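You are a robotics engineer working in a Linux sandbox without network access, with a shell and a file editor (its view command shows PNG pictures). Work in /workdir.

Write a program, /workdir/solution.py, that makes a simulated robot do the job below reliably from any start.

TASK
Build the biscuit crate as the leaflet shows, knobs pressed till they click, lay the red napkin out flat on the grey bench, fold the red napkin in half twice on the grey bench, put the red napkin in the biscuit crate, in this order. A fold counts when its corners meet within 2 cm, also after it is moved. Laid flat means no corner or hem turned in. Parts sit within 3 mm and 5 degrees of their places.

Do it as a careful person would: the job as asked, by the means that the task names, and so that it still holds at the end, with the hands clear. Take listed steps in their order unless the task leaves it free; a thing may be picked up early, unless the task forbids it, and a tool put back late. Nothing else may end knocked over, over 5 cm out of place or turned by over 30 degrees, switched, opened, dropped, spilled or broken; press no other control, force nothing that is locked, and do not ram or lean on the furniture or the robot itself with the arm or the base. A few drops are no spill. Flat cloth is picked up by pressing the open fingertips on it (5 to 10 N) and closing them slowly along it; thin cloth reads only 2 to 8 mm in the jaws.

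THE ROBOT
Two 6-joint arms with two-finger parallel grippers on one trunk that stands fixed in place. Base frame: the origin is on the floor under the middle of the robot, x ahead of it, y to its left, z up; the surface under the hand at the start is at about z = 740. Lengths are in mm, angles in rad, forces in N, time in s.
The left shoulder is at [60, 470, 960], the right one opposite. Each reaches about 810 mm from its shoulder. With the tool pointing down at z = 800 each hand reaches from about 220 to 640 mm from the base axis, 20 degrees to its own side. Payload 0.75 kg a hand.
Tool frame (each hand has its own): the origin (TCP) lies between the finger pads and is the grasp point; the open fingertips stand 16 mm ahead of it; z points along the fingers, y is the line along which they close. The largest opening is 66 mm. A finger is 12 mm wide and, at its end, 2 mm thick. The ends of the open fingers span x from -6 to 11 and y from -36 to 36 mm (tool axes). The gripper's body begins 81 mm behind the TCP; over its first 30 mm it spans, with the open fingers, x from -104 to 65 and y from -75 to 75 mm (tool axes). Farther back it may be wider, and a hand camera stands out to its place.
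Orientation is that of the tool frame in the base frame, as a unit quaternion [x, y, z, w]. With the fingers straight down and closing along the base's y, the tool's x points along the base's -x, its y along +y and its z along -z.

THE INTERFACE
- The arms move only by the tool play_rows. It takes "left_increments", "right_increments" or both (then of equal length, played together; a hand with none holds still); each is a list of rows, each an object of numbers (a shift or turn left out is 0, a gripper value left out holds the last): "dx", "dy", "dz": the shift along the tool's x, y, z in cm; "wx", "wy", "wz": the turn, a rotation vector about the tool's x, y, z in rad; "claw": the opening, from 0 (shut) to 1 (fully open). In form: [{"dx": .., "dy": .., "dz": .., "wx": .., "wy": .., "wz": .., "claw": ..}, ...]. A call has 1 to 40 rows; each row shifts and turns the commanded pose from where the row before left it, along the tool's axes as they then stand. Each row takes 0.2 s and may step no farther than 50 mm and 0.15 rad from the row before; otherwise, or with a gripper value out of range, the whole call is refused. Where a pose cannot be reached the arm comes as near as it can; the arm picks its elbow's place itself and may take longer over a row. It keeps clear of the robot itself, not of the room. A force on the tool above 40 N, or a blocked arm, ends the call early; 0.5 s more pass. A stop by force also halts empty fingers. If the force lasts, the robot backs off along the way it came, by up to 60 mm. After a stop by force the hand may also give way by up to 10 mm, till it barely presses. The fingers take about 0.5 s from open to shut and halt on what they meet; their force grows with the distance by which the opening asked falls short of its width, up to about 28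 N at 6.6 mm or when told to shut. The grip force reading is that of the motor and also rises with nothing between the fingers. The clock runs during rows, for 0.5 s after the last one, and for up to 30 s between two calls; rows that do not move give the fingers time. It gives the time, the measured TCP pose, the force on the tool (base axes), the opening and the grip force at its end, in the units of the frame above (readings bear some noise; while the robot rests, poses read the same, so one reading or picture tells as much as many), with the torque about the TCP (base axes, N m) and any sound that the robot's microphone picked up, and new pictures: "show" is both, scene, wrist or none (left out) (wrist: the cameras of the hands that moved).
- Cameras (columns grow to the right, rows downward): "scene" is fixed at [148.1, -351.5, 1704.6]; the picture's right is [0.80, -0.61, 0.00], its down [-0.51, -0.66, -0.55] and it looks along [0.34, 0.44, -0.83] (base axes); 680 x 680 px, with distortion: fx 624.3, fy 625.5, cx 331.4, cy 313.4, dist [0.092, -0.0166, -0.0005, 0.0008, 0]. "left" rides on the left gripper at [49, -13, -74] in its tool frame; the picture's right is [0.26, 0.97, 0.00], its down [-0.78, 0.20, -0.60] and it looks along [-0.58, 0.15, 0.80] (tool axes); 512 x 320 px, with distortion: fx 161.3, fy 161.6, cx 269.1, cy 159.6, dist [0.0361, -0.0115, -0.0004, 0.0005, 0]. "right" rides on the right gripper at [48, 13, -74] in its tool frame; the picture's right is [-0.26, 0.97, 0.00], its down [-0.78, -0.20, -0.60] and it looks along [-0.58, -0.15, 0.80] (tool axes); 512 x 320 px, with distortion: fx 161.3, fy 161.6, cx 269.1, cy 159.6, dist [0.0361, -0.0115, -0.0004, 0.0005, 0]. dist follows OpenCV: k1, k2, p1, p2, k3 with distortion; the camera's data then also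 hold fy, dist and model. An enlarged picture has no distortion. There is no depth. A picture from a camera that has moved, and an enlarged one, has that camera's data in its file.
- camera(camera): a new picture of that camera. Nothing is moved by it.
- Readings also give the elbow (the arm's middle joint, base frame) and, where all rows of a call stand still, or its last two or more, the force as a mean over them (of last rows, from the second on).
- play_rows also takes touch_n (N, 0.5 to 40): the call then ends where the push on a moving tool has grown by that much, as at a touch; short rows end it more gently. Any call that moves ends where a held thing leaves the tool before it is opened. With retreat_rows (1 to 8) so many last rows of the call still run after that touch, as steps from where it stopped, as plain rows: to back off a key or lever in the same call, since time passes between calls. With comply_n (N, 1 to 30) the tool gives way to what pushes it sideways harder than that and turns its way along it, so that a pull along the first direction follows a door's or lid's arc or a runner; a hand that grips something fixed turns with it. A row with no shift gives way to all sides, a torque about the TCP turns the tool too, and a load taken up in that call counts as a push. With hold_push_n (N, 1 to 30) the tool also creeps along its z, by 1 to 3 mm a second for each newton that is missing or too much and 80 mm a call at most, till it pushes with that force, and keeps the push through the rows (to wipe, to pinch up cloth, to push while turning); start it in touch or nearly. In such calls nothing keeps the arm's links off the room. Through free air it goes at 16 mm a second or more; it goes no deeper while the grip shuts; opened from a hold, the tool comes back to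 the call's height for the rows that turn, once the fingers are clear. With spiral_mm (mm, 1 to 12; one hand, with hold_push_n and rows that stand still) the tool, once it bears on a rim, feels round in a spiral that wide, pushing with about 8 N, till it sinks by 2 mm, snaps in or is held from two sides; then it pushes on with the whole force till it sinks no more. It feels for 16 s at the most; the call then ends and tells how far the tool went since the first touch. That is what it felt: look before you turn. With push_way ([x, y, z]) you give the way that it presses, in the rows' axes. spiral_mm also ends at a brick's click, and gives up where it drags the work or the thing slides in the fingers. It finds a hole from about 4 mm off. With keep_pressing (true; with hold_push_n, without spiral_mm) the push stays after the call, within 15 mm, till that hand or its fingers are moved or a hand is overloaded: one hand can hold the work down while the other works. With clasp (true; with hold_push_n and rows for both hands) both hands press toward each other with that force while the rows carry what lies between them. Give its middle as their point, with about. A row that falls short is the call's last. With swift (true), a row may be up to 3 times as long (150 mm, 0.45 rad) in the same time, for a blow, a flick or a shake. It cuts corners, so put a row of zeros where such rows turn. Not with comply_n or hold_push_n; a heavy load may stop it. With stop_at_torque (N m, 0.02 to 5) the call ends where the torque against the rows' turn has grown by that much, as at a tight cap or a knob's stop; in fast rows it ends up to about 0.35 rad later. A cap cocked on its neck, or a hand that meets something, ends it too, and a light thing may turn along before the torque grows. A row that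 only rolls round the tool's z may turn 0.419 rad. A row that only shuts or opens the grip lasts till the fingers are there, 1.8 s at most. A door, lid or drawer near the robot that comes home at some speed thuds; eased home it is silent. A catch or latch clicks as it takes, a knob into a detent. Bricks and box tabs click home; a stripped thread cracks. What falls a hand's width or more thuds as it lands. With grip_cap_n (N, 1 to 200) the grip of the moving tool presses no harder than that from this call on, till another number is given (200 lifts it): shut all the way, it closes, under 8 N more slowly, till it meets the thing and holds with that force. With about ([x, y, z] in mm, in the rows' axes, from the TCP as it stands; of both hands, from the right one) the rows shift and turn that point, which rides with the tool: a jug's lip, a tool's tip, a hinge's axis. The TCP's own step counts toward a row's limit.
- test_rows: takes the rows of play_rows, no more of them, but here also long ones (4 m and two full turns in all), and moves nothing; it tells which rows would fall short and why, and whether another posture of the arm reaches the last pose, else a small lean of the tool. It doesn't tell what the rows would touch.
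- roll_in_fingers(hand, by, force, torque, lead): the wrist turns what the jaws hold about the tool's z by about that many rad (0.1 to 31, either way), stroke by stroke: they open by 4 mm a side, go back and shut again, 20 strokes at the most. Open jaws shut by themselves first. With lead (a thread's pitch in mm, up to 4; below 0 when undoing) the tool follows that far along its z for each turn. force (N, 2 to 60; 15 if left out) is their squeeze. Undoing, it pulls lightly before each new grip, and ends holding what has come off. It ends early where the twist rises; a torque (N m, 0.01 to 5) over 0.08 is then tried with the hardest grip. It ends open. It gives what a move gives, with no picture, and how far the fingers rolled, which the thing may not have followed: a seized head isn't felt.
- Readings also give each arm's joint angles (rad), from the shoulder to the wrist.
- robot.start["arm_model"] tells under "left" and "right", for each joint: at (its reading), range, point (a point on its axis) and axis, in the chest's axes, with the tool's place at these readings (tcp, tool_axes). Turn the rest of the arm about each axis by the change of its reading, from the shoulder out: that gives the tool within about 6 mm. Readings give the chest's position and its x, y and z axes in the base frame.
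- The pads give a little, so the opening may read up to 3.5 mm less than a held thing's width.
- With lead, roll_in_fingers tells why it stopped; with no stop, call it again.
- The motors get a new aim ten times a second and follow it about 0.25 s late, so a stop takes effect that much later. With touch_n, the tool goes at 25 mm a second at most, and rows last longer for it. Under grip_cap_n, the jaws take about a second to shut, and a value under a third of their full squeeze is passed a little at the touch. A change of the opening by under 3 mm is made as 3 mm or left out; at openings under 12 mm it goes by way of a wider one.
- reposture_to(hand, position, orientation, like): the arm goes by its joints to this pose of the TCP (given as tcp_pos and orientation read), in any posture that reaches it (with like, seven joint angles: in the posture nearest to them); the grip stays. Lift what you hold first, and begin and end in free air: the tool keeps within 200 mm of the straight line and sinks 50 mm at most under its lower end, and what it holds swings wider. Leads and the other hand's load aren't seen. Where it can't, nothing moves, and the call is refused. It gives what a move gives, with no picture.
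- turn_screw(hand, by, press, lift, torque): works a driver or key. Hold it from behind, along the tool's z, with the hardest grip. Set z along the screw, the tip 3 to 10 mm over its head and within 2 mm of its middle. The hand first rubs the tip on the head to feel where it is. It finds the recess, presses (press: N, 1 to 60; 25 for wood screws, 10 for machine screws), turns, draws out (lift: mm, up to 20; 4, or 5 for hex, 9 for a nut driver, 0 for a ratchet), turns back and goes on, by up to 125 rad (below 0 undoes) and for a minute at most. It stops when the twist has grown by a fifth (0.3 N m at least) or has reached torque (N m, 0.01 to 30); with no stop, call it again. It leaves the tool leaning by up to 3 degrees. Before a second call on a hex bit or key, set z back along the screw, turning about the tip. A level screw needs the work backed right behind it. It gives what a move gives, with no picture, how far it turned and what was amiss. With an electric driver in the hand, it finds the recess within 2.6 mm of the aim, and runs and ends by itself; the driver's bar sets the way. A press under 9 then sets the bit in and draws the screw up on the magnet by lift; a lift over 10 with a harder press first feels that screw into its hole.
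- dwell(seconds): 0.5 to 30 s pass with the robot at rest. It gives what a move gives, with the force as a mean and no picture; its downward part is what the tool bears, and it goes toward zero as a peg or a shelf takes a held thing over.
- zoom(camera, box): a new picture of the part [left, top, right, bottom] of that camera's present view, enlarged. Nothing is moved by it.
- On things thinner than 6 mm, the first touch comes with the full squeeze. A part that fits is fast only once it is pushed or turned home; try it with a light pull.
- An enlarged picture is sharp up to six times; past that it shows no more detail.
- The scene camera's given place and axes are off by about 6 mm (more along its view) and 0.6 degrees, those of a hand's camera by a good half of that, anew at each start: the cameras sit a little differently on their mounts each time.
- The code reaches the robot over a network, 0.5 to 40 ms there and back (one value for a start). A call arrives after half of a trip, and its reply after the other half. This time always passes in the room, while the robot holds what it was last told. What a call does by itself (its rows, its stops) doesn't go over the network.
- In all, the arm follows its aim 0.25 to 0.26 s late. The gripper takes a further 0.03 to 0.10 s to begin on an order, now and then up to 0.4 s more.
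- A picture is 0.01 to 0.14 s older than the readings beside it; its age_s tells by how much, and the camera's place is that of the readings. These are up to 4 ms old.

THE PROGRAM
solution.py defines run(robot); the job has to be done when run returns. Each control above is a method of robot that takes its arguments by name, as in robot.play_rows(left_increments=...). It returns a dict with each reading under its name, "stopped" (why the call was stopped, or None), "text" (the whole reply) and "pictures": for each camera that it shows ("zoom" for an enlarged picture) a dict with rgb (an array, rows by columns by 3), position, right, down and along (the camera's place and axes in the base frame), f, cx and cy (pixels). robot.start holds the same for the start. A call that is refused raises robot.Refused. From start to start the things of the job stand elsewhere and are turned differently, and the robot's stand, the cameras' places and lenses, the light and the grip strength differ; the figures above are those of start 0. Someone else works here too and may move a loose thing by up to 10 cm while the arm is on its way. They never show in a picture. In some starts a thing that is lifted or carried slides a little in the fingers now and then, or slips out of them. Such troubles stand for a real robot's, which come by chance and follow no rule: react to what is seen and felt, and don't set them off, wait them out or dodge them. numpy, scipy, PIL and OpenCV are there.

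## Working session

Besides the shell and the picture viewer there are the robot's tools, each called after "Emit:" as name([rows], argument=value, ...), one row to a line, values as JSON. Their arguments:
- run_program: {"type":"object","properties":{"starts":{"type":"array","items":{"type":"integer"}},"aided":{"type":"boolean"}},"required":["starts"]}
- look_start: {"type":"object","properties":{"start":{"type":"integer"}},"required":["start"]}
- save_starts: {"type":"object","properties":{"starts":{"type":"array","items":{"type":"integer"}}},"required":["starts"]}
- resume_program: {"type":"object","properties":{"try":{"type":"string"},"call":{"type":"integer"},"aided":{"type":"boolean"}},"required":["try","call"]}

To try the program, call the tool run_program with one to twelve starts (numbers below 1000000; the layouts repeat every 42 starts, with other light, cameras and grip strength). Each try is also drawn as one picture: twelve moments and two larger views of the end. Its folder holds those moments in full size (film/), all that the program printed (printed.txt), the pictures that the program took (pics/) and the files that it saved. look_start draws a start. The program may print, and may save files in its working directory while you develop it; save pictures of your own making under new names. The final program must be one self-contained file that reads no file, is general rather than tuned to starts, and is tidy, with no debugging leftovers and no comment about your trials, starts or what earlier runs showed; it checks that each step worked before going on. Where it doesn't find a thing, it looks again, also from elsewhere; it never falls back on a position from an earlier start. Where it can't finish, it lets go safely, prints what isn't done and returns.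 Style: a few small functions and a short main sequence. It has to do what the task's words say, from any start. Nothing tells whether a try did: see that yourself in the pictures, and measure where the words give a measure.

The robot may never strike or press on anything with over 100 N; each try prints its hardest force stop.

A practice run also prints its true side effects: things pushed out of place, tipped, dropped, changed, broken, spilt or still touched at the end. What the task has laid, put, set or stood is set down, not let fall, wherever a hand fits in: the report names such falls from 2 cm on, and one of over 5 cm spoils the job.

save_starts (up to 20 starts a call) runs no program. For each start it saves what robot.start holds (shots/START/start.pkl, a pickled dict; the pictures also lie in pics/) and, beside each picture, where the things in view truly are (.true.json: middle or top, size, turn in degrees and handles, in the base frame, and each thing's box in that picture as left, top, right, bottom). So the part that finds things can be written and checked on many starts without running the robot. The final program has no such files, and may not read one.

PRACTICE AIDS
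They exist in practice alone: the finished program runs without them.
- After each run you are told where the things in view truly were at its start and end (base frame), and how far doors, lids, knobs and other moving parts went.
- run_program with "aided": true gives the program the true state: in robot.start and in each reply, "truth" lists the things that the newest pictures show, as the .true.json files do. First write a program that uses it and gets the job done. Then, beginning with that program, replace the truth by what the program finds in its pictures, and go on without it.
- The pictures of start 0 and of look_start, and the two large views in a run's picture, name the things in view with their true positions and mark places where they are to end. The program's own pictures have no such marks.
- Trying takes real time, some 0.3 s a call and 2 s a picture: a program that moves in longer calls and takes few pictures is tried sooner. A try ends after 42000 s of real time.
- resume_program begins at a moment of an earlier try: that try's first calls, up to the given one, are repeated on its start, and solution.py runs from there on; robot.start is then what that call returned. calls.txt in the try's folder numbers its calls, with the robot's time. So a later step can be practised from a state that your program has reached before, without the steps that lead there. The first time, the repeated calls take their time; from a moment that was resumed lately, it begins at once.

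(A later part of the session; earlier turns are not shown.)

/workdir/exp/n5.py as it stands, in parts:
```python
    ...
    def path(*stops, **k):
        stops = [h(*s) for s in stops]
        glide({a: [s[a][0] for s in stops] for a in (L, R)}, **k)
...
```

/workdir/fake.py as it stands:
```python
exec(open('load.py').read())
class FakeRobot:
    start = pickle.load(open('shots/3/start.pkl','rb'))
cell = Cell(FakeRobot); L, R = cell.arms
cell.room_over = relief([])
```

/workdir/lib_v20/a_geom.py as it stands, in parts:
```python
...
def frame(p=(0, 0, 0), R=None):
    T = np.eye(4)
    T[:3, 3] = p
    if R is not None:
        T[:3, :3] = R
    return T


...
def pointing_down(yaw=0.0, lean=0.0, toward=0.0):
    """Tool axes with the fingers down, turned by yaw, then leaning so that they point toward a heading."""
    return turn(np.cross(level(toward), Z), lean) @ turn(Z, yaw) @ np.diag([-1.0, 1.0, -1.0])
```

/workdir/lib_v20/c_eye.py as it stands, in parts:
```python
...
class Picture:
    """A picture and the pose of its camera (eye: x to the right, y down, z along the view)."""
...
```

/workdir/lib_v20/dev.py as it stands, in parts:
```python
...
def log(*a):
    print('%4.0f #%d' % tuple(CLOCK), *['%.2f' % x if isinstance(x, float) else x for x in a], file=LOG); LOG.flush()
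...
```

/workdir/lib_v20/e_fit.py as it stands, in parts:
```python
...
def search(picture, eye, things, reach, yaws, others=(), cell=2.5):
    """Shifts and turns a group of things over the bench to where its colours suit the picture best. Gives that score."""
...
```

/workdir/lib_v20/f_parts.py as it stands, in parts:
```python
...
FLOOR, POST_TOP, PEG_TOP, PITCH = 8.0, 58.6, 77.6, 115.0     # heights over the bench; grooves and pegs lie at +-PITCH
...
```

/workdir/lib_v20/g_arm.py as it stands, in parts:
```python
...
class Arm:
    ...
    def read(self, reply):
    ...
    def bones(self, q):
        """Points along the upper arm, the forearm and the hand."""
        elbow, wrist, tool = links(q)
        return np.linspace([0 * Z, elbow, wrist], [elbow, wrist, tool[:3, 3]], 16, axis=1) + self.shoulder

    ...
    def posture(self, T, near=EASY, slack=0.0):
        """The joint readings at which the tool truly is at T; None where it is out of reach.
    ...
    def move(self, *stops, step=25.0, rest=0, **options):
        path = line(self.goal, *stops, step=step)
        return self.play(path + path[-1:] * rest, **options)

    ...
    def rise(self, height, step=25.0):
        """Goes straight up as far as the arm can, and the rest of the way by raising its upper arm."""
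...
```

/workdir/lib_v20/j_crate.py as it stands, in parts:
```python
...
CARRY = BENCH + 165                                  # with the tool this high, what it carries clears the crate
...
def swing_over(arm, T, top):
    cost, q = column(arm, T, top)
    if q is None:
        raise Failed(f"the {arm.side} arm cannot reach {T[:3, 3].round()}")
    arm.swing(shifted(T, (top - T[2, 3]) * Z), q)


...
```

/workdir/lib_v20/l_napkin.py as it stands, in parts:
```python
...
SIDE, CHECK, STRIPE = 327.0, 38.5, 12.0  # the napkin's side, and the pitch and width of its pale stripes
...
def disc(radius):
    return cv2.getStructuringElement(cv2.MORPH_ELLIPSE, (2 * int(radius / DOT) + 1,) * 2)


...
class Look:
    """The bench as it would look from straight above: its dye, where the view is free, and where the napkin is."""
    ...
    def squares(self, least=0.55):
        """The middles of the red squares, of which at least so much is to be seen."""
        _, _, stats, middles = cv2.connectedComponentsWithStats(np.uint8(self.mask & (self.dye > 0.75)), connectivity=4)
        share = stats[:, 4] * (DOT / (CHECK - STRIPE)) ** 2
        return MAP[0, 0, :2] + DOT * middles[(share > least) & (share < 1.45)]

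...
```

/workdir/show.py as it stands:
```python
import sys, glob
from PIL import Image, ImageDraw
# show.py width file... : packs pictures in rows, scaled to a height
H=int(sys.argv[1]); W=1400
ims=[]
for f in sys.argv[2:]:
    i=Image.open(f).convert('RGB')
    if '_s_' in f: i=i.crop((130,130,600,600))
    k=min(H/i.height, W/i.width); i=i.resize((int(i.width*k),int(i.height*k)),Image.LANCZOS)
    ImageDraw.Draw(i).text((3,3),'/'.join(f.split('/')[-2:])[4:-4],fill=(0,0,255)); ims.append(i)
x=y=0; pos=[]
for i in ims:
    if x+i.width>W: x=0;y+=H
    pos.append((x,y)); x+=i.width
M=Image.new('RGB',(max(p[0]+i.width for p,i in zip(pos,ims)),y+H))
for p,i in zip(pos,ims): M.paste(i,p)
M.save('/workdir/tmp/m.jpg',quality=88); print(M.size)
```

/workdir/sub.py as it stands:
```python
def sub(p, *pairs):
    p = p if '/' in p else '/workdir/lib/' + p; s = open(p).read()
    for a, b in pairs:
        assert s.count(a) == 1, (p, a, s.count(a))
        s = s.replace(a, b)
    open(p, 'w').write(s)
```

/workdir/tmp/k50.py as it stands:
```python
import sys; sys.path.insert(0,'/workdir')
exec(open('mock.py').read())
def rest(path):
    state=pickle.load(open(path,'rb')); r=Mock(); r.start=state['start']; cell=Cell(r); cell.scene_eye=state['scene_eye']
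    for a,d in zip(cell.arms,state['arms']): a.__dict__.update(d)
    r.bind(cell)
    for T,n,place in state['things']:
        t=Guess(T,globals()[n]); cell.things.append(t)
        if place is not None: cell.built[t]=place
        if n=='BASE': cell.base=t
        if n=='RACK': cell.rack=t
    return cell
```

```bash
cd /workdir && awk '$1<=305' runs/165_start45/log.txt | cut -c1-220 | grep -v NAP | head -120; cat lib/j_crate.py
```

```text
   4 #5 survey 0.84 0.67 [0.87, 0.95, 0.98, 0.96, 0.98, 0.91, 0.91, 0.0] [ -7.9 -12.1   5.    0.2  -0.6   0.3]
   9 #12 cal left 801 892 [ 0.1  0.3 -0.4] [-0.2 -0.1 -0. ]
  12 #19 cal left 710 935 [ 0.3  0.7 -0.2] [-0.2  0.  -0. ]
  16 #26 cal left 1076 1210 [ 0.2  0.5 -0.5] [-0.1  0.  -0. ]
  20 #33 cal left 510 828 [-1.6  1.5 -0.5] [-0.3 -0.3  0. ]
  24 #40 cal left 1071 1243 [-0.   0.  -1.1] [-0.1  0.   0. ]
  28 #47 cal left 898 1049 [-0.6 -0.2 -0.5] [ 0.  -0.1  0.1]
  31 #54 cal left 759 854 [-0.  -0.4 -0.4] [ 0.  -0.1  0. ]
  31 #54 errors [ 1.8  0.2  0.3 -2.7 -2.1 -1.5] [-0.  -0.   1.4  4.8 -2.6 -5.1]
  37 #62 cal right 895 991 [ 0.1 -1.1 -1.3] [ 0.3 -0.   0.1]
  41 #69 cal right 1029 1173 [ 0.7 -1.1 -1.7] [0.2 0.1 0.1]
  45 #76 cal right 988 1156 [-0.3  0.6 -0.2] [-0.1  0.  -0.1]
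  49 #83 cal right 704 819 [ 0.4 -0.   0. ] [ 0.   0.1 -0. ]
  49 #83 errors [ 0.8  0.3 -0.4 -3.5 -0.6  2. ] [ 0.   2.1 -2.5 -2.4  2.3 -0.6]
  57 #89 in lane 34780.50 37806.75
  57 #89 take best 0.23 right (array([ 510.9, -329. ,  741. ]), 79.99999999991999)
  57 #89   plan right 0.05 [ 512.3 -321.1  742.    -0.    -0.   -10. ] 1
  64 #92   edges (array([ 510.9, -329. ,  741. ]), 79.99999999991999) [ 511.  -328.5  741. ]
  64 #92   plan right 0.05 [ 512.4 -320.6  742.    -0.    -0.   -10. ] 1
  77 #98   straddle [-2.4  1.2 -0.3  1.9]
  80 #99    STOP play_rows stopped in row 8 (right hand): the held thing left the tool; the commanded pose is now the measured one
  82 #101    STOP play_rows stopped in row 1 (right hand): the held thing left the tool; the commanded pose is now the measured one
  82 #101    jaws stopped 2.00 [2.4]
  83 #102   clamp [(2.4, 2.9)]
  84 #103   SCOOPED 30.00 [2.4] [2.0] [2.6]
 110 #114 in lane 0.00 36128.25
 112 #116    best fit [0.81]
 112 #116 crate 0 0.81 [0.8 0.5 0.1]
 112 #116 move [-103.1   10.7  -14.3]
 112 #116 plan 0.24 0
 115 #119    best fit [0.82]
 115 #119 crate 0 0.82 [ 0.  -0.9 -0.1]
 119 #121 post l p [364.6 150.4 784.4] err [-1.5 -0.7 -0.6] [-0.  -0.1 -0.4] F [0.4 0.5 6.2] w 21.80
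 124 #122    TRUTH crate base [414.  90. 779.]
 124 #123    best fit [0.26, 0.19, 0.27, 0.17, 0.18, 0.14, 0.18, 0.17, 0.84]
 124 #123 crate 0 0.84 [16.  12.6  7.7]
 124 #123   dragged [-23.9 -14.7  -7.7] [ 8.6 -7.2 -3.6]
 127 #124    TRUTH crate base [398.  80. 779.]
 127 #125    best fit [0.2, 0.21, 0.2, 0.11, 0.15, 0.24, 0.27, 0.27, 0.84]
 127 #125 crate 0 0.84 [24.2 16.2  3.6]
 127 #125   dragged [-8.3 -5.1 -3.6] [ 6.6 -5.1 -5. ]
 131 #129    best fit [0.86]
 131 #129 crate 0 0.86 [-3.4 -3.1 -1.3]
 131 #129 move [-4.9 -2.  -2.3]
 131 #129 == part cream 1 0
 131 #129 plan 2.58 1.23
 136 #133 take 0.64 [-0.2  1.2 -0.  -0.   0.  -0.1]
 139 #135 shut l p [487.5 331.2 807.8] err [ 1.2 -0.3  0.8] [ 0.1 -0.3 -0.1] F [ 1.6 -0.6  8.2] w 5.40
 142 #137 lifted l p [485.7 331.6 929. ] err [-0.6  0.1 -1. ] [-0.3  0.   0.1] F [-1.  -1.1 -6.9] w 5.40
 150 #146   watch 0.78 0.87 part [ 0.5  1.3 -2.2  0.  -0.6 -0. ] base [-1.  -0.3  0. ] err [-0.9  0.9 -4. ] F [ 1.8 -1.3  4.1]
 150 #146    misfit 83.60 [-2.8  0.4 78.  -2.8  0.3 76.9]
 154 #152   watch 0.79 0.85 part [ 0.3  0.6  0.1  0.1 -0.  -0.1] base [ 0.3  0.2 -0. ] err [-1.3  0.  -3.1] F [-1.6  1.7  2.3]
 154 #152    misfit 56.60 [-0.9 -1.2 54.6 -0.9 -2.1 52.5]
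 159 #157   watch 0.78 0.85 part [ 0.2 -0.3  0.1 -0.2 -0.1  0. ] base [0.2 0.2 0. ] err [-0.8 -0.9 -1. ] F [ 0.8 -0.8  2.7]
 159 #157    misfit in [ 1.4 -0.8 39.5  1.4 -1.2 39.9]
 162 #158    TRUTH cream arched side [510.  76. 786.]
 164 #162   watch 0.50 0.81 part [ 0.1  0.1  0.5  0.1  0.  -0.2] base [ 0.2 -0.4 -0. ] err [-0.3 -1.6  4.5] F [-1.8  2.7 10. ]
 164 #162    misfit down [ 1.3 -0.1  0.7  1.2 -0.7  1.3]
 168 #165 == part red -1 0
 168 #165 plan 0.32 0.00
 172 #169 take 0.65 [-0.1  1.6  0.  -0.   0.  -0.1]
 176 #171 shut l p [487.7 366.8 783.7] err [ 1.   0.  -0.3] [ 0.1 -0.1  0. ] F [ 2.8 -1.   7.8] w 4.80
 177 #172    TRUTH red star side [474. 370. 797.]
 179 #173 lifted l p [487.3 367.7 928.7] err [ 0.6  0.9 -1.3] [ 0.1 -0.  -0.3] F [-0.4  0.  -5.9] w 4.80
 187 #182   watch 0.48 0.87 part [ 0.7  4.6 -5.2  0.2 -0.2  0.2] base [-1.  -0.4  0.1] err [-0.4 -0.4  0.2] F [ 0.5 -0.4  3.1]
 187 #182    misfit 83.60 [-4.8  1.8 78.9 -4.8  1.2 78.3]
 192 #188   watch 0.64 0.86 part [ 0.2  0.8 -0.   0.  -0.3  0.1] base [ 0.4  0.4 -0. ] err [-0.8 -0.9 -0.6] F [ 0.3 -1.7  3.2]
 192 #188    misfit 56.60 [ 0.6 -2.1 55.9  0.6 -0.5 56. ]
 196 #193   watch 0.75 0.84 part [ 0.2  0.7 -0.5  0.1  0.1 -0.1] base [0.1 0.2 0. ] err [-0.2  0.6 -0.6] F [ 0.  -1.4  4.3]
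 196 #193    misfit in [-1.1  0.1 39.4 -1.1 -0.3 39.5]
 200 #194    TRUTH red star side [280.  76. 775.]
 201 #198   watch 0.59 0.76 part [ 0.   0.  -0.5  0.1  0.   0. ] base [ 0.6 -0.  -0. ] err [-0.  -0.4  3.6] F [-0.7 -0.9 13.1]
 201 #198    misfit down [ 0.4 -0.5 -0.7  0.4 -0.7 -1. ]
 206 #201 == part green 0 1
 206 #201 plan 0.19 0.00
 209 #205 take 0.58 [-0.   1.2 -0.  -0.   0.  -0.2]
 214 #207 shut l p [485.7 296.7 783.6] err [-0.6  0.2 -0.4] [ 0.2 -0.2 -0.1] F [ 3.3 -2.1  6.4] w 4.80
 215 #208    TRUTH green fir side [475. 300. 798.]
 217 #209 lifted l p [485.1 297.3 929.8] err [-1.2  0.8 -0.2] [-0.   0.1 -0.2] F [-0.2 -0.4 -6.7] w 4.80
 225 #218   watch 0.70 0.83 part [-0.3  0.  -3.   0.1 -0.3 -0. ] base [ 0.1 -0.4 -0. ] err [-0.5  0.2 -0.7] F [1.3 0.1 3.1]
 225 #218    misfit 83.60 [-0.9  0.5 79.2 -0.9  0.8 80.7]
 229 #224   watch 0.66 0.81 part [ 0.1  0.   0.   0.1 -0.1 -0. ] base [-0.1  0.1 -0. ] err [0.5 0.3 0.4] F [ 0.7 -0.5  2.8]
 229 #224    misfit 56.60 [ 0.5  0.1 57.3  0.5  0.5 56.8]
 234 #229   watch 0.66 0.79 part [-0.1 -0.1  0.3 -0.3  0.1  0. ] base [0.  0.3 0. ] err [ 0.2  0.2 -0.6] F [ 2.5 -2.9  4.2]
 234 #229    misfit in [ 0.2 -0.4 40.5  0.2  0.1 40.1]
 238 #230    TRUTH green fir side [396. 192. 775.]
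 239 #234   watch 0.75 0.78 part [ 0.6  0.1 -0.2  0.3  0.5 -0. ] base [ 0.5 -0.3 -0. ] err [ 0.6 -0.3  4.4] F [-1.6  1.2 15.4]
 239 #234    misfit down [0.9 0.  0.5 0.9 0.5 0. ]
 243 #237 == part green 0 -1
 243 #237 plan 3.86 1.93
 246 #241 take 0.56 [-0.3  1.6  0.  -0.   0.  -0.2]
 250 #243 shut l p [485.8 402.2 781.3] err [-0.9  0.6 -1.5] [ 0.1  0.  -0.1] F [-1.1 -0.9  3.4] w 4.80
 253 #245 lifted l p [485.9 402.5 930.4] err [-0.7  1.   0.4] [ 0.1 -0.1 -0.4] F [-0.3  0.  -5.3] w 4.80
 261 #254    best fit [0.08, 0.05, 0.06, 0.04, 0.04, 0.85]
 261 #254   watch 0.86 0.68 part [ 0.2  0.1 -0.1  0.   0.1  0.1] base [ 0.1 -0.2 -0. ] err [-3.1 -2.9  0.3] F [-0.8 -1.9  5.4]
 261 #254    misfit 83.60 [-3.1  0.4 65.6 -3.4  3.5 54.3]
 266 #260   watch 0.88 0.71 part [ 2.9 -0.1  0.6  0.  -3.8  0.1] base [-0.4  0.1  0.1] err [ 0.7 -0.2  1.9] F [-0.2  0.3 -5.4]
 266 #260    misfit 56.60 [-3.5  0.8 66.7 -4.   0.3 51.6]
 271 #265   watch 0.90 0.71 part [ 3.4 -0.1  0.1 -0.4 -4.   0.1] base [0.1 0.1 0. ] err [-1.  -0.2  0.7] F [-2.4 -1.3  5.7]
 271 #265    misfit in [-1.8 -0.3 49.1 -2.3  0.8 33.5]
 278 #270   watch 0.89 0.70 part [ 3.1 -0.2  0.5 -0.1 -3.5 -0.1] base [ 0.6 -0.3  0.1] err [-2.1 -0.3 -6. ] F [ 0.7 -8.2  6.8]
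 278 #270    misfit wiggled [-2.   0.2 49.8 -3.9 -0.  20.6]
 282 #271 RETRY <lambda> the left arm cannot reach [399. -42. 889.]
 284 #273    TRUTH green fir side [422. -57. 752.]
 293 #282    best fit [0.0, 0.0, 0.0, 0.0, 0.0, 0.0]
 293 #282 find part 0.00 [484.2 400.  748. ] [-0. -0.  1.]
 296 #286    best fit [0.04, 0.04, 0.04, 0.03, 0.05, 0.03]
 296 #286 find part 0.05 [401.8 -40.9 747.4] [-0.  -0.5  0.9]
 299 #290    best fit [0.0, 0.0, 0.0, 0.0, 0.0]
 299 #290 find part 0.00 [354.2 522.5 748. ] [ 0. -0.  1.]
 302 #294    best fit [0.27, 0.46, 0.17, 0.86]
 302 #294 find part 0.86 [439.5 -38.6 754.1] [-0.4 -0.9 -0.1]
 302 #294 RETRY <lambda> a side or a rail has fallen over


# ---------------------------------------------------------------- sides and rails

CRATE_AT = frame([398, 72, BENCH], turn(Z, -3))      # where the left arm reaches all of the crate
CARRY = BENCH + 165                                  # with the tool this high, what it carries clears the crate


def strain(q):
    """How awkward a posture is: near a joint's end, with the elbow stretched, or with the wrist straight."""
    room = np.minimum(q - LIMITS[:, 0], LIMITS[:, 1] - q)
    straight = np.interp(abs(q[4]), [0, 0.25, 0.5], [20, 1.5, 0])
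    return 10 * np.maximum(0.25 - room, 0).sum() + 3 * max(1.0 - q[2], 0) + straight + 0.5 * (q[4] < 0) + 0.1 * abs(q[5])


def column(arm, T, top):
    """The strain of going straight down to T from the height top, and the posture up there."""
    start = arm.posture(T)
    postures = None if start is None else arm.postures(line(T, shifted(T, (top - T[2, 3]) * Z), step=45), start)
    return (np.inf, None) if postures is None else (max(map(strain, [start] + postures)), postures[-1])


def swing_over(arm, T, top):
    cost, q = column(arm, T, top)
    if q is None:
        raise Failed(f"the {arm.side} arm cannot reach {T[:3, 3].round()}")
    arm.swing(shifted(T, (top - T[2, 3]) * Z), q)


def grip_height(part):
    return 32.0 if part.shape is RAIL else part.shape.corners[:, 2].max() - 14


def wall_holds(part):
    """The ways to hold a side or a rail in its middle, leaning along it, each with a cost."""
    return [((lean / 18) ** 2, frame(grip_height(part) * Z, turn(Y, lean) @ pointing_down(flip)) @ frame(-3 * X))
            for flip in (0, 180) for lean in range(-40, 41, 5)]


def cheapest(arm, ways):
    """Of ways (cost, tool pose at the start, at the end, ...), the one that is easiest for the arm."""
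    def effort(way):
        (a, first), (b, last) = (column(arm, T, max(CARRY, T[2, 3] + 50)) for T in way[1:3])
        return way[0] + a + b + (0.3 * np.abs(first - last).max() if np.isfinite(a + b) else 0)
    cost, best = min(((effort(way), way) for way in ways), key=lambda pair: pair[0])
    log('plan', cost, best[0])
    if not np.isfinite(cost):
        raise Failed(f"a part of the crate is out of the {arm.side} arm's reach")
    return best


def watch_from(cell, bearing, off=25.0):
    """Turns a hand's camera on the crate: the left one from the left, else the right one."""
    cell.watcher = cell.left if bearing > 0 else cell.right
    middle = cell.base.T[:3, 3] + 40 * Z
    views = (400, bearing, 36), (450, bearing, 55), (560, bearing, 40), (620, heading(cell.watcher.shoulder - middle), 36)
    poses = [aimed(cell.watcher, middle, *view, off=off) for view in views]
    cell.watcher.swing(next((T for T in poses if cell.watcher.posture(T) is not None), poses[0]))


def best_fit(cell, views, part, starts, shift, tilt, enough=1.0):
    """Fits a part from each of some poses till one fit is good enough, and keeps the best."""
    fits = []
    for T in starts:
        part.expect(T, shift, tilt)
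        cell.place_crate(cell.base.T)
        cell.fit([(picture, Guess(eye.T, None, 0.7, 0.12)) for picture, eye in views], [part], (14,) + NEAR)
        fits.append((part.share, part.T))
        if part.share > enough:
            break
    log('   best fit', [round(f[0], 2) for f in fits])
    share, part.T = max(fits, key=lambda pair: pair[0])
    return share


def find_crate(cell):
    """Checks that the crate is where it was, and looks for it if it is not."""
    base, arm = cell.base, cell.watcher
    for attempt in range(4):
        before, views = base.T, cell.views([base.corners], cell.arms if attempt > 1 else [arm], scene=attempt > 0)
        starts = [shifted(before, step) for step in block((0, -14, 14), (0, -14, 14), [0])]
        share = best_fit(cell, views, base, starts, (8, 8, 0), (0, 0, 3), 0.6)
        log('crate', attempt, share, deg(gap(before, base.T))[[0, 1, 5]])
        if share > 0.4 - 0.04 * attempt:
            return cell.place_crate(base.T)
        cell.place_crate(before)
        picture, eye = (arm.camera.shoot(), arm.eye(arm.joints)) if attempt == 1 else (cell.scene.shoot(), cell.scene_eye)
        search(picture, eye, [base, *cell.built], 140, range(-45, 45, 3))
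    raise Failed("the crate is not to be seen")


def crate_holds(cell):
    """Where the crate, as far as it is built, can be held to draw it along."""
    if not cell.built:
        return [(0, frame([-PITCH, y, 45], pointing_down(yaw))) for y in (-PITCH, PITCH) for yaw in (0, 90, -90)]
    tops = {tuple(place[:2, 3]): (part, place) for part, place in cell.built.items() if part.shape is not KNOB}
    return [(cost, place @ hold) for part, place in tops.values() for cost, hold in wall_holds(part)]


def move_crate(cell, arm, goal, within):
    """Draws the crate over the bench while the other hand watches, going past the goal by as much as it lags."""
    base, bearing = cell.base, -110 if arm is cell.left else 100
    arrived = lambda: np.all(np.abs(gap(base.T, goal)[[0, 1, 5]]) < [within, within, within / 90])
    park(arm)
    watch_from(cell, bearing)
    find_crate(cell)
    for _ in range(5):
        log('move', deg(gap(base.T, goal))[[0, 1, 5]])
        if arrived():
            return
        hold = cheapest(arm, [(cost, base.T @ hold, goal @ hold, hold) for cost, hold in crate_holds(cell)])[3]
        swing_over(arm, base.T @ hold, CARRY + 15)
        arm.move(shifted(base.T @ hold, 60 * Z), width=46, rest=1)
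        before = base.T
        find_crate(cell)
        if np.linalg.norm(gap(before, base.T)[:3]) < 8:
            arm.move(base.T @ hold, step=8, rest=1)
            arm.grip(0, 4)
            rep(arm, 'post')
            for _ in range(4):
                if arrived() or arm.width < 3:
                    break
                start, step = arm.goal @ inv(hold), gap(base.T, goal) * [1, 1, 0, 0, 0, 1]
                arm.play([T @ hold for T in line(start, nudged(start, step), step=np.clip(np.linalg.norm(step) / 30, 5, 10))])
                cell.place_crate(frame((arm.pose @ inv(hold))[:3, 3] * [1, 1, 0] + BENCH * Z, goal[:3, :3]))
                if np.linalg.norm(step) > 150:
                    watch_from(cell, bearing)
                find_crate(cell)
                log('  dragged', deg(gap(base.T, goal))[[0, 1, 5]], arm.force)
            arm.relax()
            arm.grip(46)
        arm.rise(CARRY + 15)
        find_crate(cell)
    raise Failed("the crate does not come to where it is needed")


def keep_in_reach(cell):
    """Draws the crate back if it has been moved."""
    if np.any(np.abs(gap(cell.base.T, CRATE_AT)[[0, 1, 5]]) > [30, 30, 0.25]):
        move_crate(cell, cell.left, CRATE_AT, 9)


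def take_part(cell, part, hold, opening):
    """Lifts a side or a rail off the board. Gives the tool's pose on it."""
    arm = cell.left
    swing_over(arm, part.T @ hold, CARRY)
    arm.move(shifted(part.T @ hold, 60 * Z), width=opening, rest=1)
    arm.settle()
    part.expect(part.T, (3, 3, 0), (0.2, 0, 1))
    views = cell.views([part.corners], [arm], scene=False)
    cell.fit(views, [part])
    draw('take', views, [part], cell.things)
    log('take', part.share, deg(gap(part.prior, part.T)))
    if part.share < 0.2:
        part.T = part.prior
        raise Failed("a side or a rail is not where it was")
    arm.move(shifted(part.T @ hold, 40 * Z), part.T @ hold, step=8, rest=1)
    arm.grip(0, 4)
    rep(arm, 'shut')
    hold = inv(part.T) @ arm.pose
    hold[1, 3] = 0
    arm.rise(arm.goal[2, 3] + 25, 6)
    arm.rise(CARRY + 25)
    rep(arm, 'lifted')
    check_grip(arm)
    return hold


def check_grip(arm):
    arm.read(arm.robot.dwell(seconds=0.5))
    if arm.width < 2.5:
        raise Failed("a part has slipped out of the fingers")


def find_part(cell, part, places):
    """Looks for a side or a rail that has been moved or has fallen: at each of some places, and then round them."""
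    arm, alike = cell.left, [thing for thing in cell.things if thing is not part and thing.shape.colour == part.shape.colour]
    for T, wide in [(T, wide) for wide in (False, True) for T in places]:
        arm.swing(aimed(arm, T[:3, 3], 330, heading(arm.shoulder - T[:3, 3]), 62))
        arm.grip(OPENING, 1)
        views, starts = cell.views([T[:3, 3] + block(*[np.multiply([-1, 1], 140 + 90 * wide)] * 2, [20])], [arm]), []
        for tilt in (0, 30, -30) + (90, -90) * wide:
            part.T = T @ frame(R=turn(X, tilt))
            if wide:
                search(views[1][0], views[1][1].T, [part], 130, range(-90, 90, 5), alike)
            starts += [part.T] + [part.T @ frame(20 * Z, turn(Y, slant)) for slant in (-11, 0, 11) if not wide and not tilt]
        share = best_fit(cell, views, part, starts, 8, (12, 4, 4), 0.55)
        draw('find', views, [part], cell.things)
        log('find part', share, part.T[:3, 3], part.T[:3, 2])
        if share > 0.3:
            return
    raise Failed("a side or a rail is not to be seen")


def watch_part(cell, part, hold):
    """Looks at the part in the left hand and at the crate. Gives the tool's pose on the part."""
    arm, base = cell.left, cell.base
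    check_grip(arm)
    part.T = arm.pose @ inv(hold)
    ends = [apply(part.T, block([x - 25, x + 25], [-20, 20], [-50, 40])) for x in (-105, 105)]
    views = cell.views(ends + [np.vstack([part.corners, base.corners])], [cell.right], scene=False)
    fit_both = lambda: cell.fit(views, [part.expect(part.T, (4, 1, 4), (0.7, 3, 0.7)), base.expect(base.T, (3, 3, 0), (0, 0, 1))])
    fit_both()
    if part.share < 0.4:                 # it may have slid in the fingers
        slides = [frame(hold[:3, 3] - down * Z, turn(Y, twist)) @ frame(-hold[:3, 3]) for down in (0, 12, 22) for twist in (0, -12, 12, -24, 24)]
        if best_fit(cell, views, part, [part.prior @ slide for slide in slides], (6, 1, 6), (0.7, 5, 0.7), 0.5) < 0.2:
            part.T = arm.pose @ inv(hold)
        fit_both()
    cell.place_crate(base.T)
    if base.share < 0.25:
        find_crate(cell)
    draw('watch', views, [part, base], cell.things)
    log('  watch', part.share, base.share, 'part', deg(gap(part.prior, part.T)), 'base', deg(gap(base.prior, base.T))[[0, 1, 5]], 'err', gap(arm.goal, arm.pose)[:3], 'F', arm.force)
    return inv(part.T) @ arm.pose


def misfit(part, seat):
    """How far each end of a side or a rail is from its place, in the place's axes."""
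    ends = np.array([-PITCH * X, PITCH * X])
    return apply(inv(seat) @ part.T, ends) - ends


def wiggle(arm, radius, twist):
    T = arm.goal
    circles = [np.r_[radius * min(1, a / 540) * level(a), 0, 0, twist * np.sin(np.radians(0.6 * a))] for a in range(0, 1080, 45)]
    arm.play([nudged(T, step) for step in circles] + [T, T], lead=False)


def fit_part(cell, part, place, bearing):
    """Takes a side or a rail from the board and lowers it into its place (given in the base's frame)."""
    arm = cell.left
    opening, entry = (28, PEG_TOP - POST_TOP) if part.shape is RAIL else (20, POST_TOP - FLOOR)
    places = (place, place @ frame(R=turn(Z, 180)))
    if part.T[2, 2] < 0.7:
        raise Failed("a side or a rail has fallen over")
    keep_in_reach(cell)
    hold, place = cheapest(arm, [(cost, part.T @ hold, cell.base.T @ p @ hold, hold, p) for cost, hold in wall_holds(part) for p in places])[3:]
    hold = take_part(cell, part, hold, opening)
    watch_from(cell, bearing)
    over = lambda up: shifted(cell.base.T @ place @ hold, up * Z)
    highest = lambda: misfit(part, cell.base.T @ place)[:, 2].max()
    swing_over(arm, over(0), max(CARRY, over(PEG_TOP - place[2, 3] + 35)[2, 3]))
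    for _ in range(8):
        for up, step in ((PEG_TOP - place[2, 3] + 14, 8), (entry + 6, 4)):
            arm.move(over(arm.goal[2, 3] - over(0)[2, 3] - 5), over(up), step=step, rest=1)
            arm.settle()
            hold = watch_part(cell, part, hold)
            log('   misfit', up, misfit(part, cell.base.T @ place).ravel())
        arm.move(over(entry + 4), over(entry - 10), step=2, rest=2)
        hold = watch_part(cell, part, hold)
        log('   misfit in', misfit(part, cell.base.T @ place).ravel())
        if highest() > entry - 4.5:
            wiggle(arm, 2.5, 0.01)
            hold = watch_part(cell, part, hold)
            log('   misfit wiggled', misfit(part, cell.base.T @ place).ravel())
        if highest() <= entry - 4.5:
            arm.move(over(entry - 13), over(-4), step=4, rest=2)
            hold = watch_part(cell, part, hold)
            log('   misfit down', misfit(part, cell.base.T @ place).ravel())
            if highest() < 2.5:
                break
        arm.rise(over(PEG_TOP - place[2, 3] + 35)[2, 3], 6)
    else:
        raise Failed("a side or a rail does not go into its place")
    arm.relax(1)
    arm.grip(opening + 4)
    arm.rise(CARRY)
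    cell.built[part] = place
    cell.place_crate(cell.base.T)


def build_walls(cell, parts):
    green, cream, red, other_green, rail, other_rail = parts
    for part, x, y in ((cream, 1, 0), (red, -1, 0), (green, 0, 1), (other_green, 0, -1), (rail, 0, 1), (other_rail, 0, -1)):
        log('== part', part.shape.colour, x, y)
        place = frame([x * PITCH, y * PITCH, POST_TOP if part.shape is RAIL else FLOOR], turn(Z, 90 * x))
        haunts = part.T, cell.base.T @ place
        persist(cell, lambda _: fit_part(cell, part, place, -70 if x < 0 else -110), 4, lambda _: find_part(cell, part, haunts))
```

```bash
cd /workdir && cat > tmp/e.py <<'E'
import sys; sys.path.insert(0,'/workdir')
from sub import sub
sub('lib/j_crate.py',
("""    swing_over(arm, over(0), max(CARRY, over(PEG_TOP - place[2, 3] + 35)[2, 3]))
    for _ in range(8):
        for up, step in ((PEG_TOP - place[2, 3] + 14, 8), (entry + 6, 4)):
            arm.move(over(arm.goal[2, 3] - over(0)[2, 3] - 5), over(up), step=step, rest=1)
""","""    pegs = PEG_TOP - place[2, 3]
    swing_over(arm, over(0), max(CARRY, over(pegs + 35)[2, 3]))
    for _ in range(8):
        for up, step in ((pegs + 24, 8), (entry + 6, 4)):
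            arm.move(over(max(arm.goal[2, 3] - over(0)[2, 3] - 5, pegs + 9)), over(up), step=step, rest=1)
"""),
("arm.rise(over(PEG_TOP - place[2, 3] + 35)[2, 3], 6)","arm.rise(over(pegs + 35)[2, 3], 6)"))
E
python3 tmp/e.py
cat > tmp/lf.py <<'E'
import sys,re
for l in open(sys.argv[1]+'/log.txt'):
    m=re.match(r'\s*(\d+) #(\d+)\s+(.*)',l)
    if not m: continue
    t,c,s=m.groups()
    if s.startswith('NAP round') or s.startswith('NAP smooth'):
        C=eval(s[s.index('['):s.index(']]')+2]); print('\n%s#%s %s %s z%s'%(t,c,s.split()[1],s.split()[-2],[p[2]-740 for p in C]),end=' ')
    elif s.startswith('take hem'): print('HEM',s.split()[2],s.split()[3],re.search(r'\) (\(-?1, -?1\))',s).group(1) if 'None' not in s else '',end=' ')
    elif s.startswith('KITE'): print('K%d'%float(s.split()[1]),end=' ')
    elif s.startswith('lay out'): print('LAY',s.split()[2],end=' ')
    elif s.startswith('squares'): print('sq',s.split()[1],end=' ')
    elif s.startswith('flat:'): print(s[6:],end=' ')
    elif s.startswith('CHECKPOINT flat') or 'RETRY' in s: print('**',s[:40],end=' ')
print()
E
for s in 45 46 52; do python3 tmp/lf.py runs/165_start$s; done
```

```text
** RETRY <lambda> the left arm cannot reach ** RETRY <lambda> a side or a rail has fall ** RETRY <lambda> a side or a rail has fall ** RETRY <lambda> a side or a rail has fall 
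384#366 round 0.33 z[1, 4, 1, 15] K187 
490#425 round 0.25 z[5, 1, 10, 1] K256 K285 K329 K275 K203 
805#581 round 0.24 z[3, 1, 6, 26] K215 
894#626 round 0.33 z[1, 4, 12, 24] K250 K235 K374 LAY 300 LAY 269.00 
1227#782 round 0.84 z[15, 7, 4, 11] HEM 0.71 True (-1, -1) LAY 269.00 
1300#824 round 0.99 z[3, 1, 1, 1] HEM 0.72 True (1, 1) 
1354#860 round 0.97 z[16, 1, 1, 10] HEM 2.14 True (1, 1) LAY 269.00 
1429#904 round 0.84 z[4, 1, 1, 3] HEM 0.70 True (1, 1) 
1487#941 round 0.85 z[31, 3, 1, 3] HEM 0.76 True (1, 1) LAY 269.00 
1564#986 round 0.99 z[5, 2, 6, 4] K362 LAY 272.34 LAY 269.00 
1738#1072 round 0.78 z[7, 6, 21, 18] HEM 1.20 True (-1, -1) LAY 269.00 
1810#1114 round 0.99 z[1, 1, 1, 8] HEM 1.44 True (-1, 1) 
1868#1151 round 0.98 z[1, 1, 3, 10] HEM 1.76 True (-1, 1) LAY 269.00 
1942#1194 round 0.89 z[5, 4, 1, 13] HEM 1.33 True (1, 1) LAY 269.00 
2016#1236 round 0.99 z[9, 9, 1, 8] HEM 1.13 True (-1, 1) 
2073#1273 round 0.96 z[8, 9, 12, 6] K175 
2176#1331 round 0.23 z[1, 35, 1, 1] K291 K229 K291 K262 K386 LAY 300 LAY 269.00 ** RETRY stow_napkin the napkin is not laid 

719#633 round 0.20 z[1, 10, 55, 1] K255 K369 LAY 289.22 LAY 269.00 
925#730 round 0.77 z[1, 2, 4, 1] HEM 1.19 True (-1, 1) 
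964#753 round 0.78 z[1, 2, 1, 1] HEM 1.75 True (-1, -1) 
998#775 round 0.73 z[14, 2, 1, 1] HEM 3.01 True (-1, -1) 
1034#797 round 0.74 z[9, 2, 1, 1] HEM 2.95 True (-1, -1) 
1078#822 round 0.73 z[7, 2, 1, 1] HEM 9.37 False (-1, 1) ** RETRY stow_napkin the right arm cannot r 
1108#841 round 0.73 z[6, 2, 1, 1] K389 LAY 300 LAY 269.00 
1257#913 round 0.59 z[19, 8, 14, 28] HEM inf False  
1257#915 round 0.59 z[19, 8, 14, 28] HEM inf False  
1257#917 round 0.59 z[19, 8, 14, 28] HEM inf False  
1257#919 round 0.59 z[19, 8, 14, 28] HEM inf False (-1, 1) 
1257#921 round 0.59 z[19, 8, 14, 28] HEM inf False  
1257#923 round 0.59 z[19, 8, 14, 28] K135 
1354#968 round 0.20 z[1, 11, 6, 1] K330 K317 K305 K267 K389 LAY 300 LAY 269.00 
1725#1141 round 0.77 z[4, 1, 3, 18] HEM 6.36 False (-1, 1) LAY 208.08 
1780#1169 round 0.96 z[2, 3, 3, 1] sq 63 
1813#1189 smooth 0.97 z[1, 2, 1, 1] sq 64 ripple 8.56 missing 9.00 short 4.06 HEM 0.92 True (1, 1) 
1851#1211 round 0.97 z[6, 1, 1, 1] sq 64 ripple 8.53 missing 9.60 short 1.60 
1883#1231 smooth 0.98 z[4, 1, 1, 1] sq 64 ripple 9.88 missing 9.00 short 0.41 HEM 2.26 True (-1, -1) 
1899#1241 round 0.98 z[4, 1, 1, 1] sq 64 ripple 9.89 missing 9.00 short 0.49 
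1929#1259 smooth 0.98 z[4, 1, 1, 1] sq 64 ripple 9.80 missing 9.00 short -1.26 HEM 2.32 True (1, 1) 
1963#1281 round 0.91 z[8, 1, 1, 1] sq 63 
1983#1293 smooth 0.92 z[8, 1, 1, 1] sq 62 HEM 9.43 False (1, 1) LAY 226.77 
2041#1322 round 0.95 z[1, 2, 10, 23] K378 LAY 300 LAY 269.00 
2190#1394 round 0.39 z[10, 14, 1, 22] K385 LAY 300 LAY 269.00 ** RETRY stow_napkin the napkin is not laid 

705#606 round 0.31 z[1, 4, 1, 43] K209 K346 LAY 300 LAY 269.00 
945#718 round 0.71 z[1, 15, 2, 1] HEM 2.87 True (-1, -1) 
987#743 round 0.71 z[1, 6, 3, 7] HEM 2.46 True (-1, -1) LAY 269.00 
1044#772 round 0.49 z[1, 1, -23, 1] K368 LAY 269.00 
1146#818 round 0.98 z[13, 1, 1, 18] HEM 1.93 True (-1, -1) 
1191#845 round 0.96 z[1, 1, 1, 19] HEM 2.15 True (1, 1) LAY 269.00 
1250#875 round 1.00 z[5, 11, 4, 1] HEM 2.21 True (-1, -1) LAY 269.00 
1311#906 round 1.00 z[5, 1, 1, 8] HEM 1.06 True (1, 1) LAY 269.00 
1370#935 round 1.00 z[1, 13, 4, 1] HEM 0.65 True (1, 1) LAY 269.00 
1428#964 round 0.98 z[3, 1, 1, 7] K368 LAY 297.03 K378 LAY 300 LAY 269.00 
1668#1076 round 0.73 z[1, 2, 30, 4] HEM 4.03 True (-1, -1) 
1710#1100 round 0.73 z[2, 3, 1, 1] HEM 3.63 True (1, 1) LAY 269.00 
1770#1130 round 1.00 z[6, 1, 1, 21] HEM 0.74 True (-1, 1) LAY 269.00 
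1833#1161 round 0.99 z[1, 1, 6, 1] HEM 0.59 True (-1, -1) LAY 269.00 
1892#1191 round 1.00 z[2, 1, 1, 17] HEM 1.86 True (-1, -1) 
1935#1216 round 0.97 z[2, 1, 1, 17] K387 LAY 300 LAY 269.00 
2091#1288 round 0.70 z[1, 6, 41, 2] HEM inf False  
2098#1292 round 0.70 z[1, 6, 41, 2] HEM inf False  
2105#1296 round 0.70 z[1, 6, 41, 2] HEM inf False  
2112#1300 round 0.70 z[1, 6, 41, 2] HEM inf False  
2119#1304 round 0.70 z[1, 6, 41, 2] HEM inf False  
2126#1308 round 0.70 z[1, 6, 41, 2] 
2195#1345 round 0.67 z[1, 6, 31, 8] HEM inf False  
2202#1349 round 0.67 z[1, 6, 31, 8] HEM inf False  
2209#1353 round 0.67 z[1, 6, 31, 8] HEM inf False  
2216#1357 round 0.67 z[1, 6, 31, 8] HEM inf False  
2222#1361 round 0.67 z[1, 6, 31, 8] HEM inf False  
2229#1365 round 0.67 z[1, 6, 31, 8] K244 K239 K389 K403 K400 K407 LAY 300 LAY 269.00 ** RETRY stow_napkin the napkin is not laid 
```

```bash
cd /workdir && ls runs/165_start45/v08[12]*jpg runs/165_start45/v098*jpg runs/165_start45/v111*jpg runs/165_start52/v087*jpg runs/165_start52/v090*jpg runs/165_start52/v093*jpg runs/165_start46/v118*jpg runs/165_start46/v125*jpg; python3 show.py 330 runs/165_start45/v082[0-3]*jpg runs/165_start45/v098[0-5]*jpg runs/165_start45/v111[0-3]*jpg runs/165_start52/v087[0-4]*jpg runs/165_start52/v090[0-5]*jpg runs/165_start52/v093[0-4]*jpg runs/165_start46/v118*jpg runs/165_start46/v125*jpg
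```

```text
runs/165_start45/v0810_look.jpg
runs/165_start45/v0814_look.jpg
runs/165_start45/v0818_look.jpg
runs/165_start45/v0822_look.jpg
runs/165_start45/v0980_look.jpg
runs/165_start45/v0984_look.jpg
runs/165_start45/v1112_look.jpg
runs/165_start46/v1188_look.jpg
runs/165_start46/v1258_look.jpg
runs/165_start52/v0873_look.jpg
runs/165_start52/v0904_look.jpg
runs/165_start52/v0933_look.jpg
(1320, 990)
```

View /workdir/tmp/m.jpg

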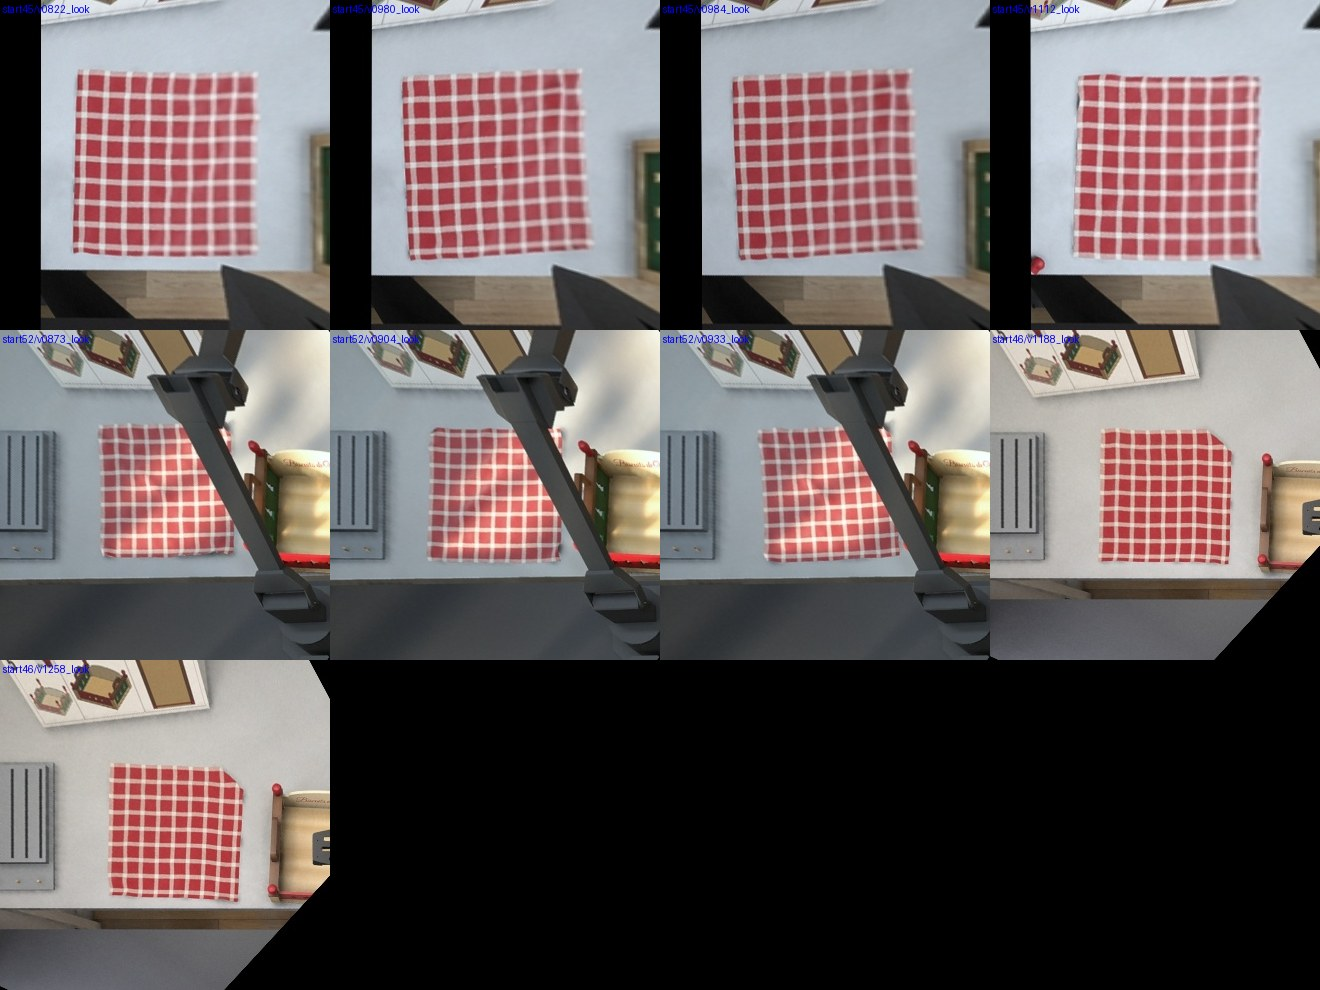

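```bash
cd /workdir && cat lk.py; cat > tmp/t61.py <<'E'
import sys,glob; sys.path.insert(0,'/workdir')
exec(open('tmp/k50.py').read())
ims=[]
def show(look):
    im=np.dstack([look.dye,look.dye*0+look.mask*0.4,1-look.free*1.0])[::-1,::-1].transpose(1,0,2)[:,80:500]
    ims.append(np.uint8(np.clip(im,0,1)*255)[...,::-1])
for d,f in (('165_start52','v0873'),('165_start45','v0822'),('165_start45','v1112'),('165_start45','v0980')):
    cell=rest(glob.glob('runs/%s/room*.pkl'%d)[0])
    D=pickle.load(open('runs/%s/%s_look.pkl'%(d,f),'rb'))
    E=D['eye']; pic=Picture(dict(rgb=D['rgb'],f=D['f'],cx=D['centre'][0],cy=D['centre'][1],right=E[:3,0],down=E[:3,1],along=E[:3,2],position=E[:3,3]),D['white'])
    R=cell.right; q=R.posture(frame([760, -450, 930], pointing_down(0, 50)))
    look=Look(cell.things,pic,E,0,R.bones(q)[1] if E[2,3]>1500 else ())
    print(d,f,E[:3,3],look.whole,len(look.squares()),look.area/SIDE**2,np.sum(cv2.dilate(np.uint8(look.mask), disc(6)) & ~look.free)/len(look.points))
    show(look)
cv2.imwrite('tmp/m.jpg',np.vstack([np.hstack(ims[:2]),np.hstack(ims[2:])]))
E
python3 tmp/t61.py
```

```text
exec(open('fake.py').read())
def load_look(f, floor=0):
    d = pickle.load(open(f,'rb')); e = d['eye']
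    pic = Picture(dict(rgb=d['rgb'], f=d['f'], cx=d['centre'][0], cy=d['centre'][1], right=e[:3,0], down=e[:3,1], along=e[:3,2], position=e[:3,3]), d['white'])
    return Look([], pic, e, floor), d
def top(look, middle, h, n=600, marks=(), floor=0):
    xs = middle[0] + np.linspace(h, -h, n); ys = middle[1] + np.linspace(h, -h, n)
    Pp = np.stack(np.broadcast_arrays(xs[:, None], ys[None, :], 741.+floor), -1)
    im = cv2.remap(look.picture.rgb, (look.picture.project(Pp, look.eye) - 0.5).astype(np.float32), None, cv2.INTER_LINEAR)
    px = lambda p: (int((middle[1] + h - p[1]) * (n - 1) / (2 * h)), int((middle[0] + h - p[0]) * (n - 1) / (2 * h)))
    for pts, col in marks:
        for p in pts: cv2.circle(im, px(p), 3, col, -1 if len(pts) < 70 else 1)
    return im[..., ::-1].copy()
165_start52 v0873 [ -368.57 -1085.36  1821.08] True 55 0.8768201329854389 0.0
165_start45 v0822 [ 444.54  376.45 1179.31] False 50 1.0290800437673597 0.1709197235513025
165_start45 v1112 [ 453.15  403.74 1179.69] False 51 0.8232892854136857 0.041736952410162044
165_start45 v0980 [ 454.61  363.75 1179.28] False 53 1.0249978958000168 0.17049187058630316
```

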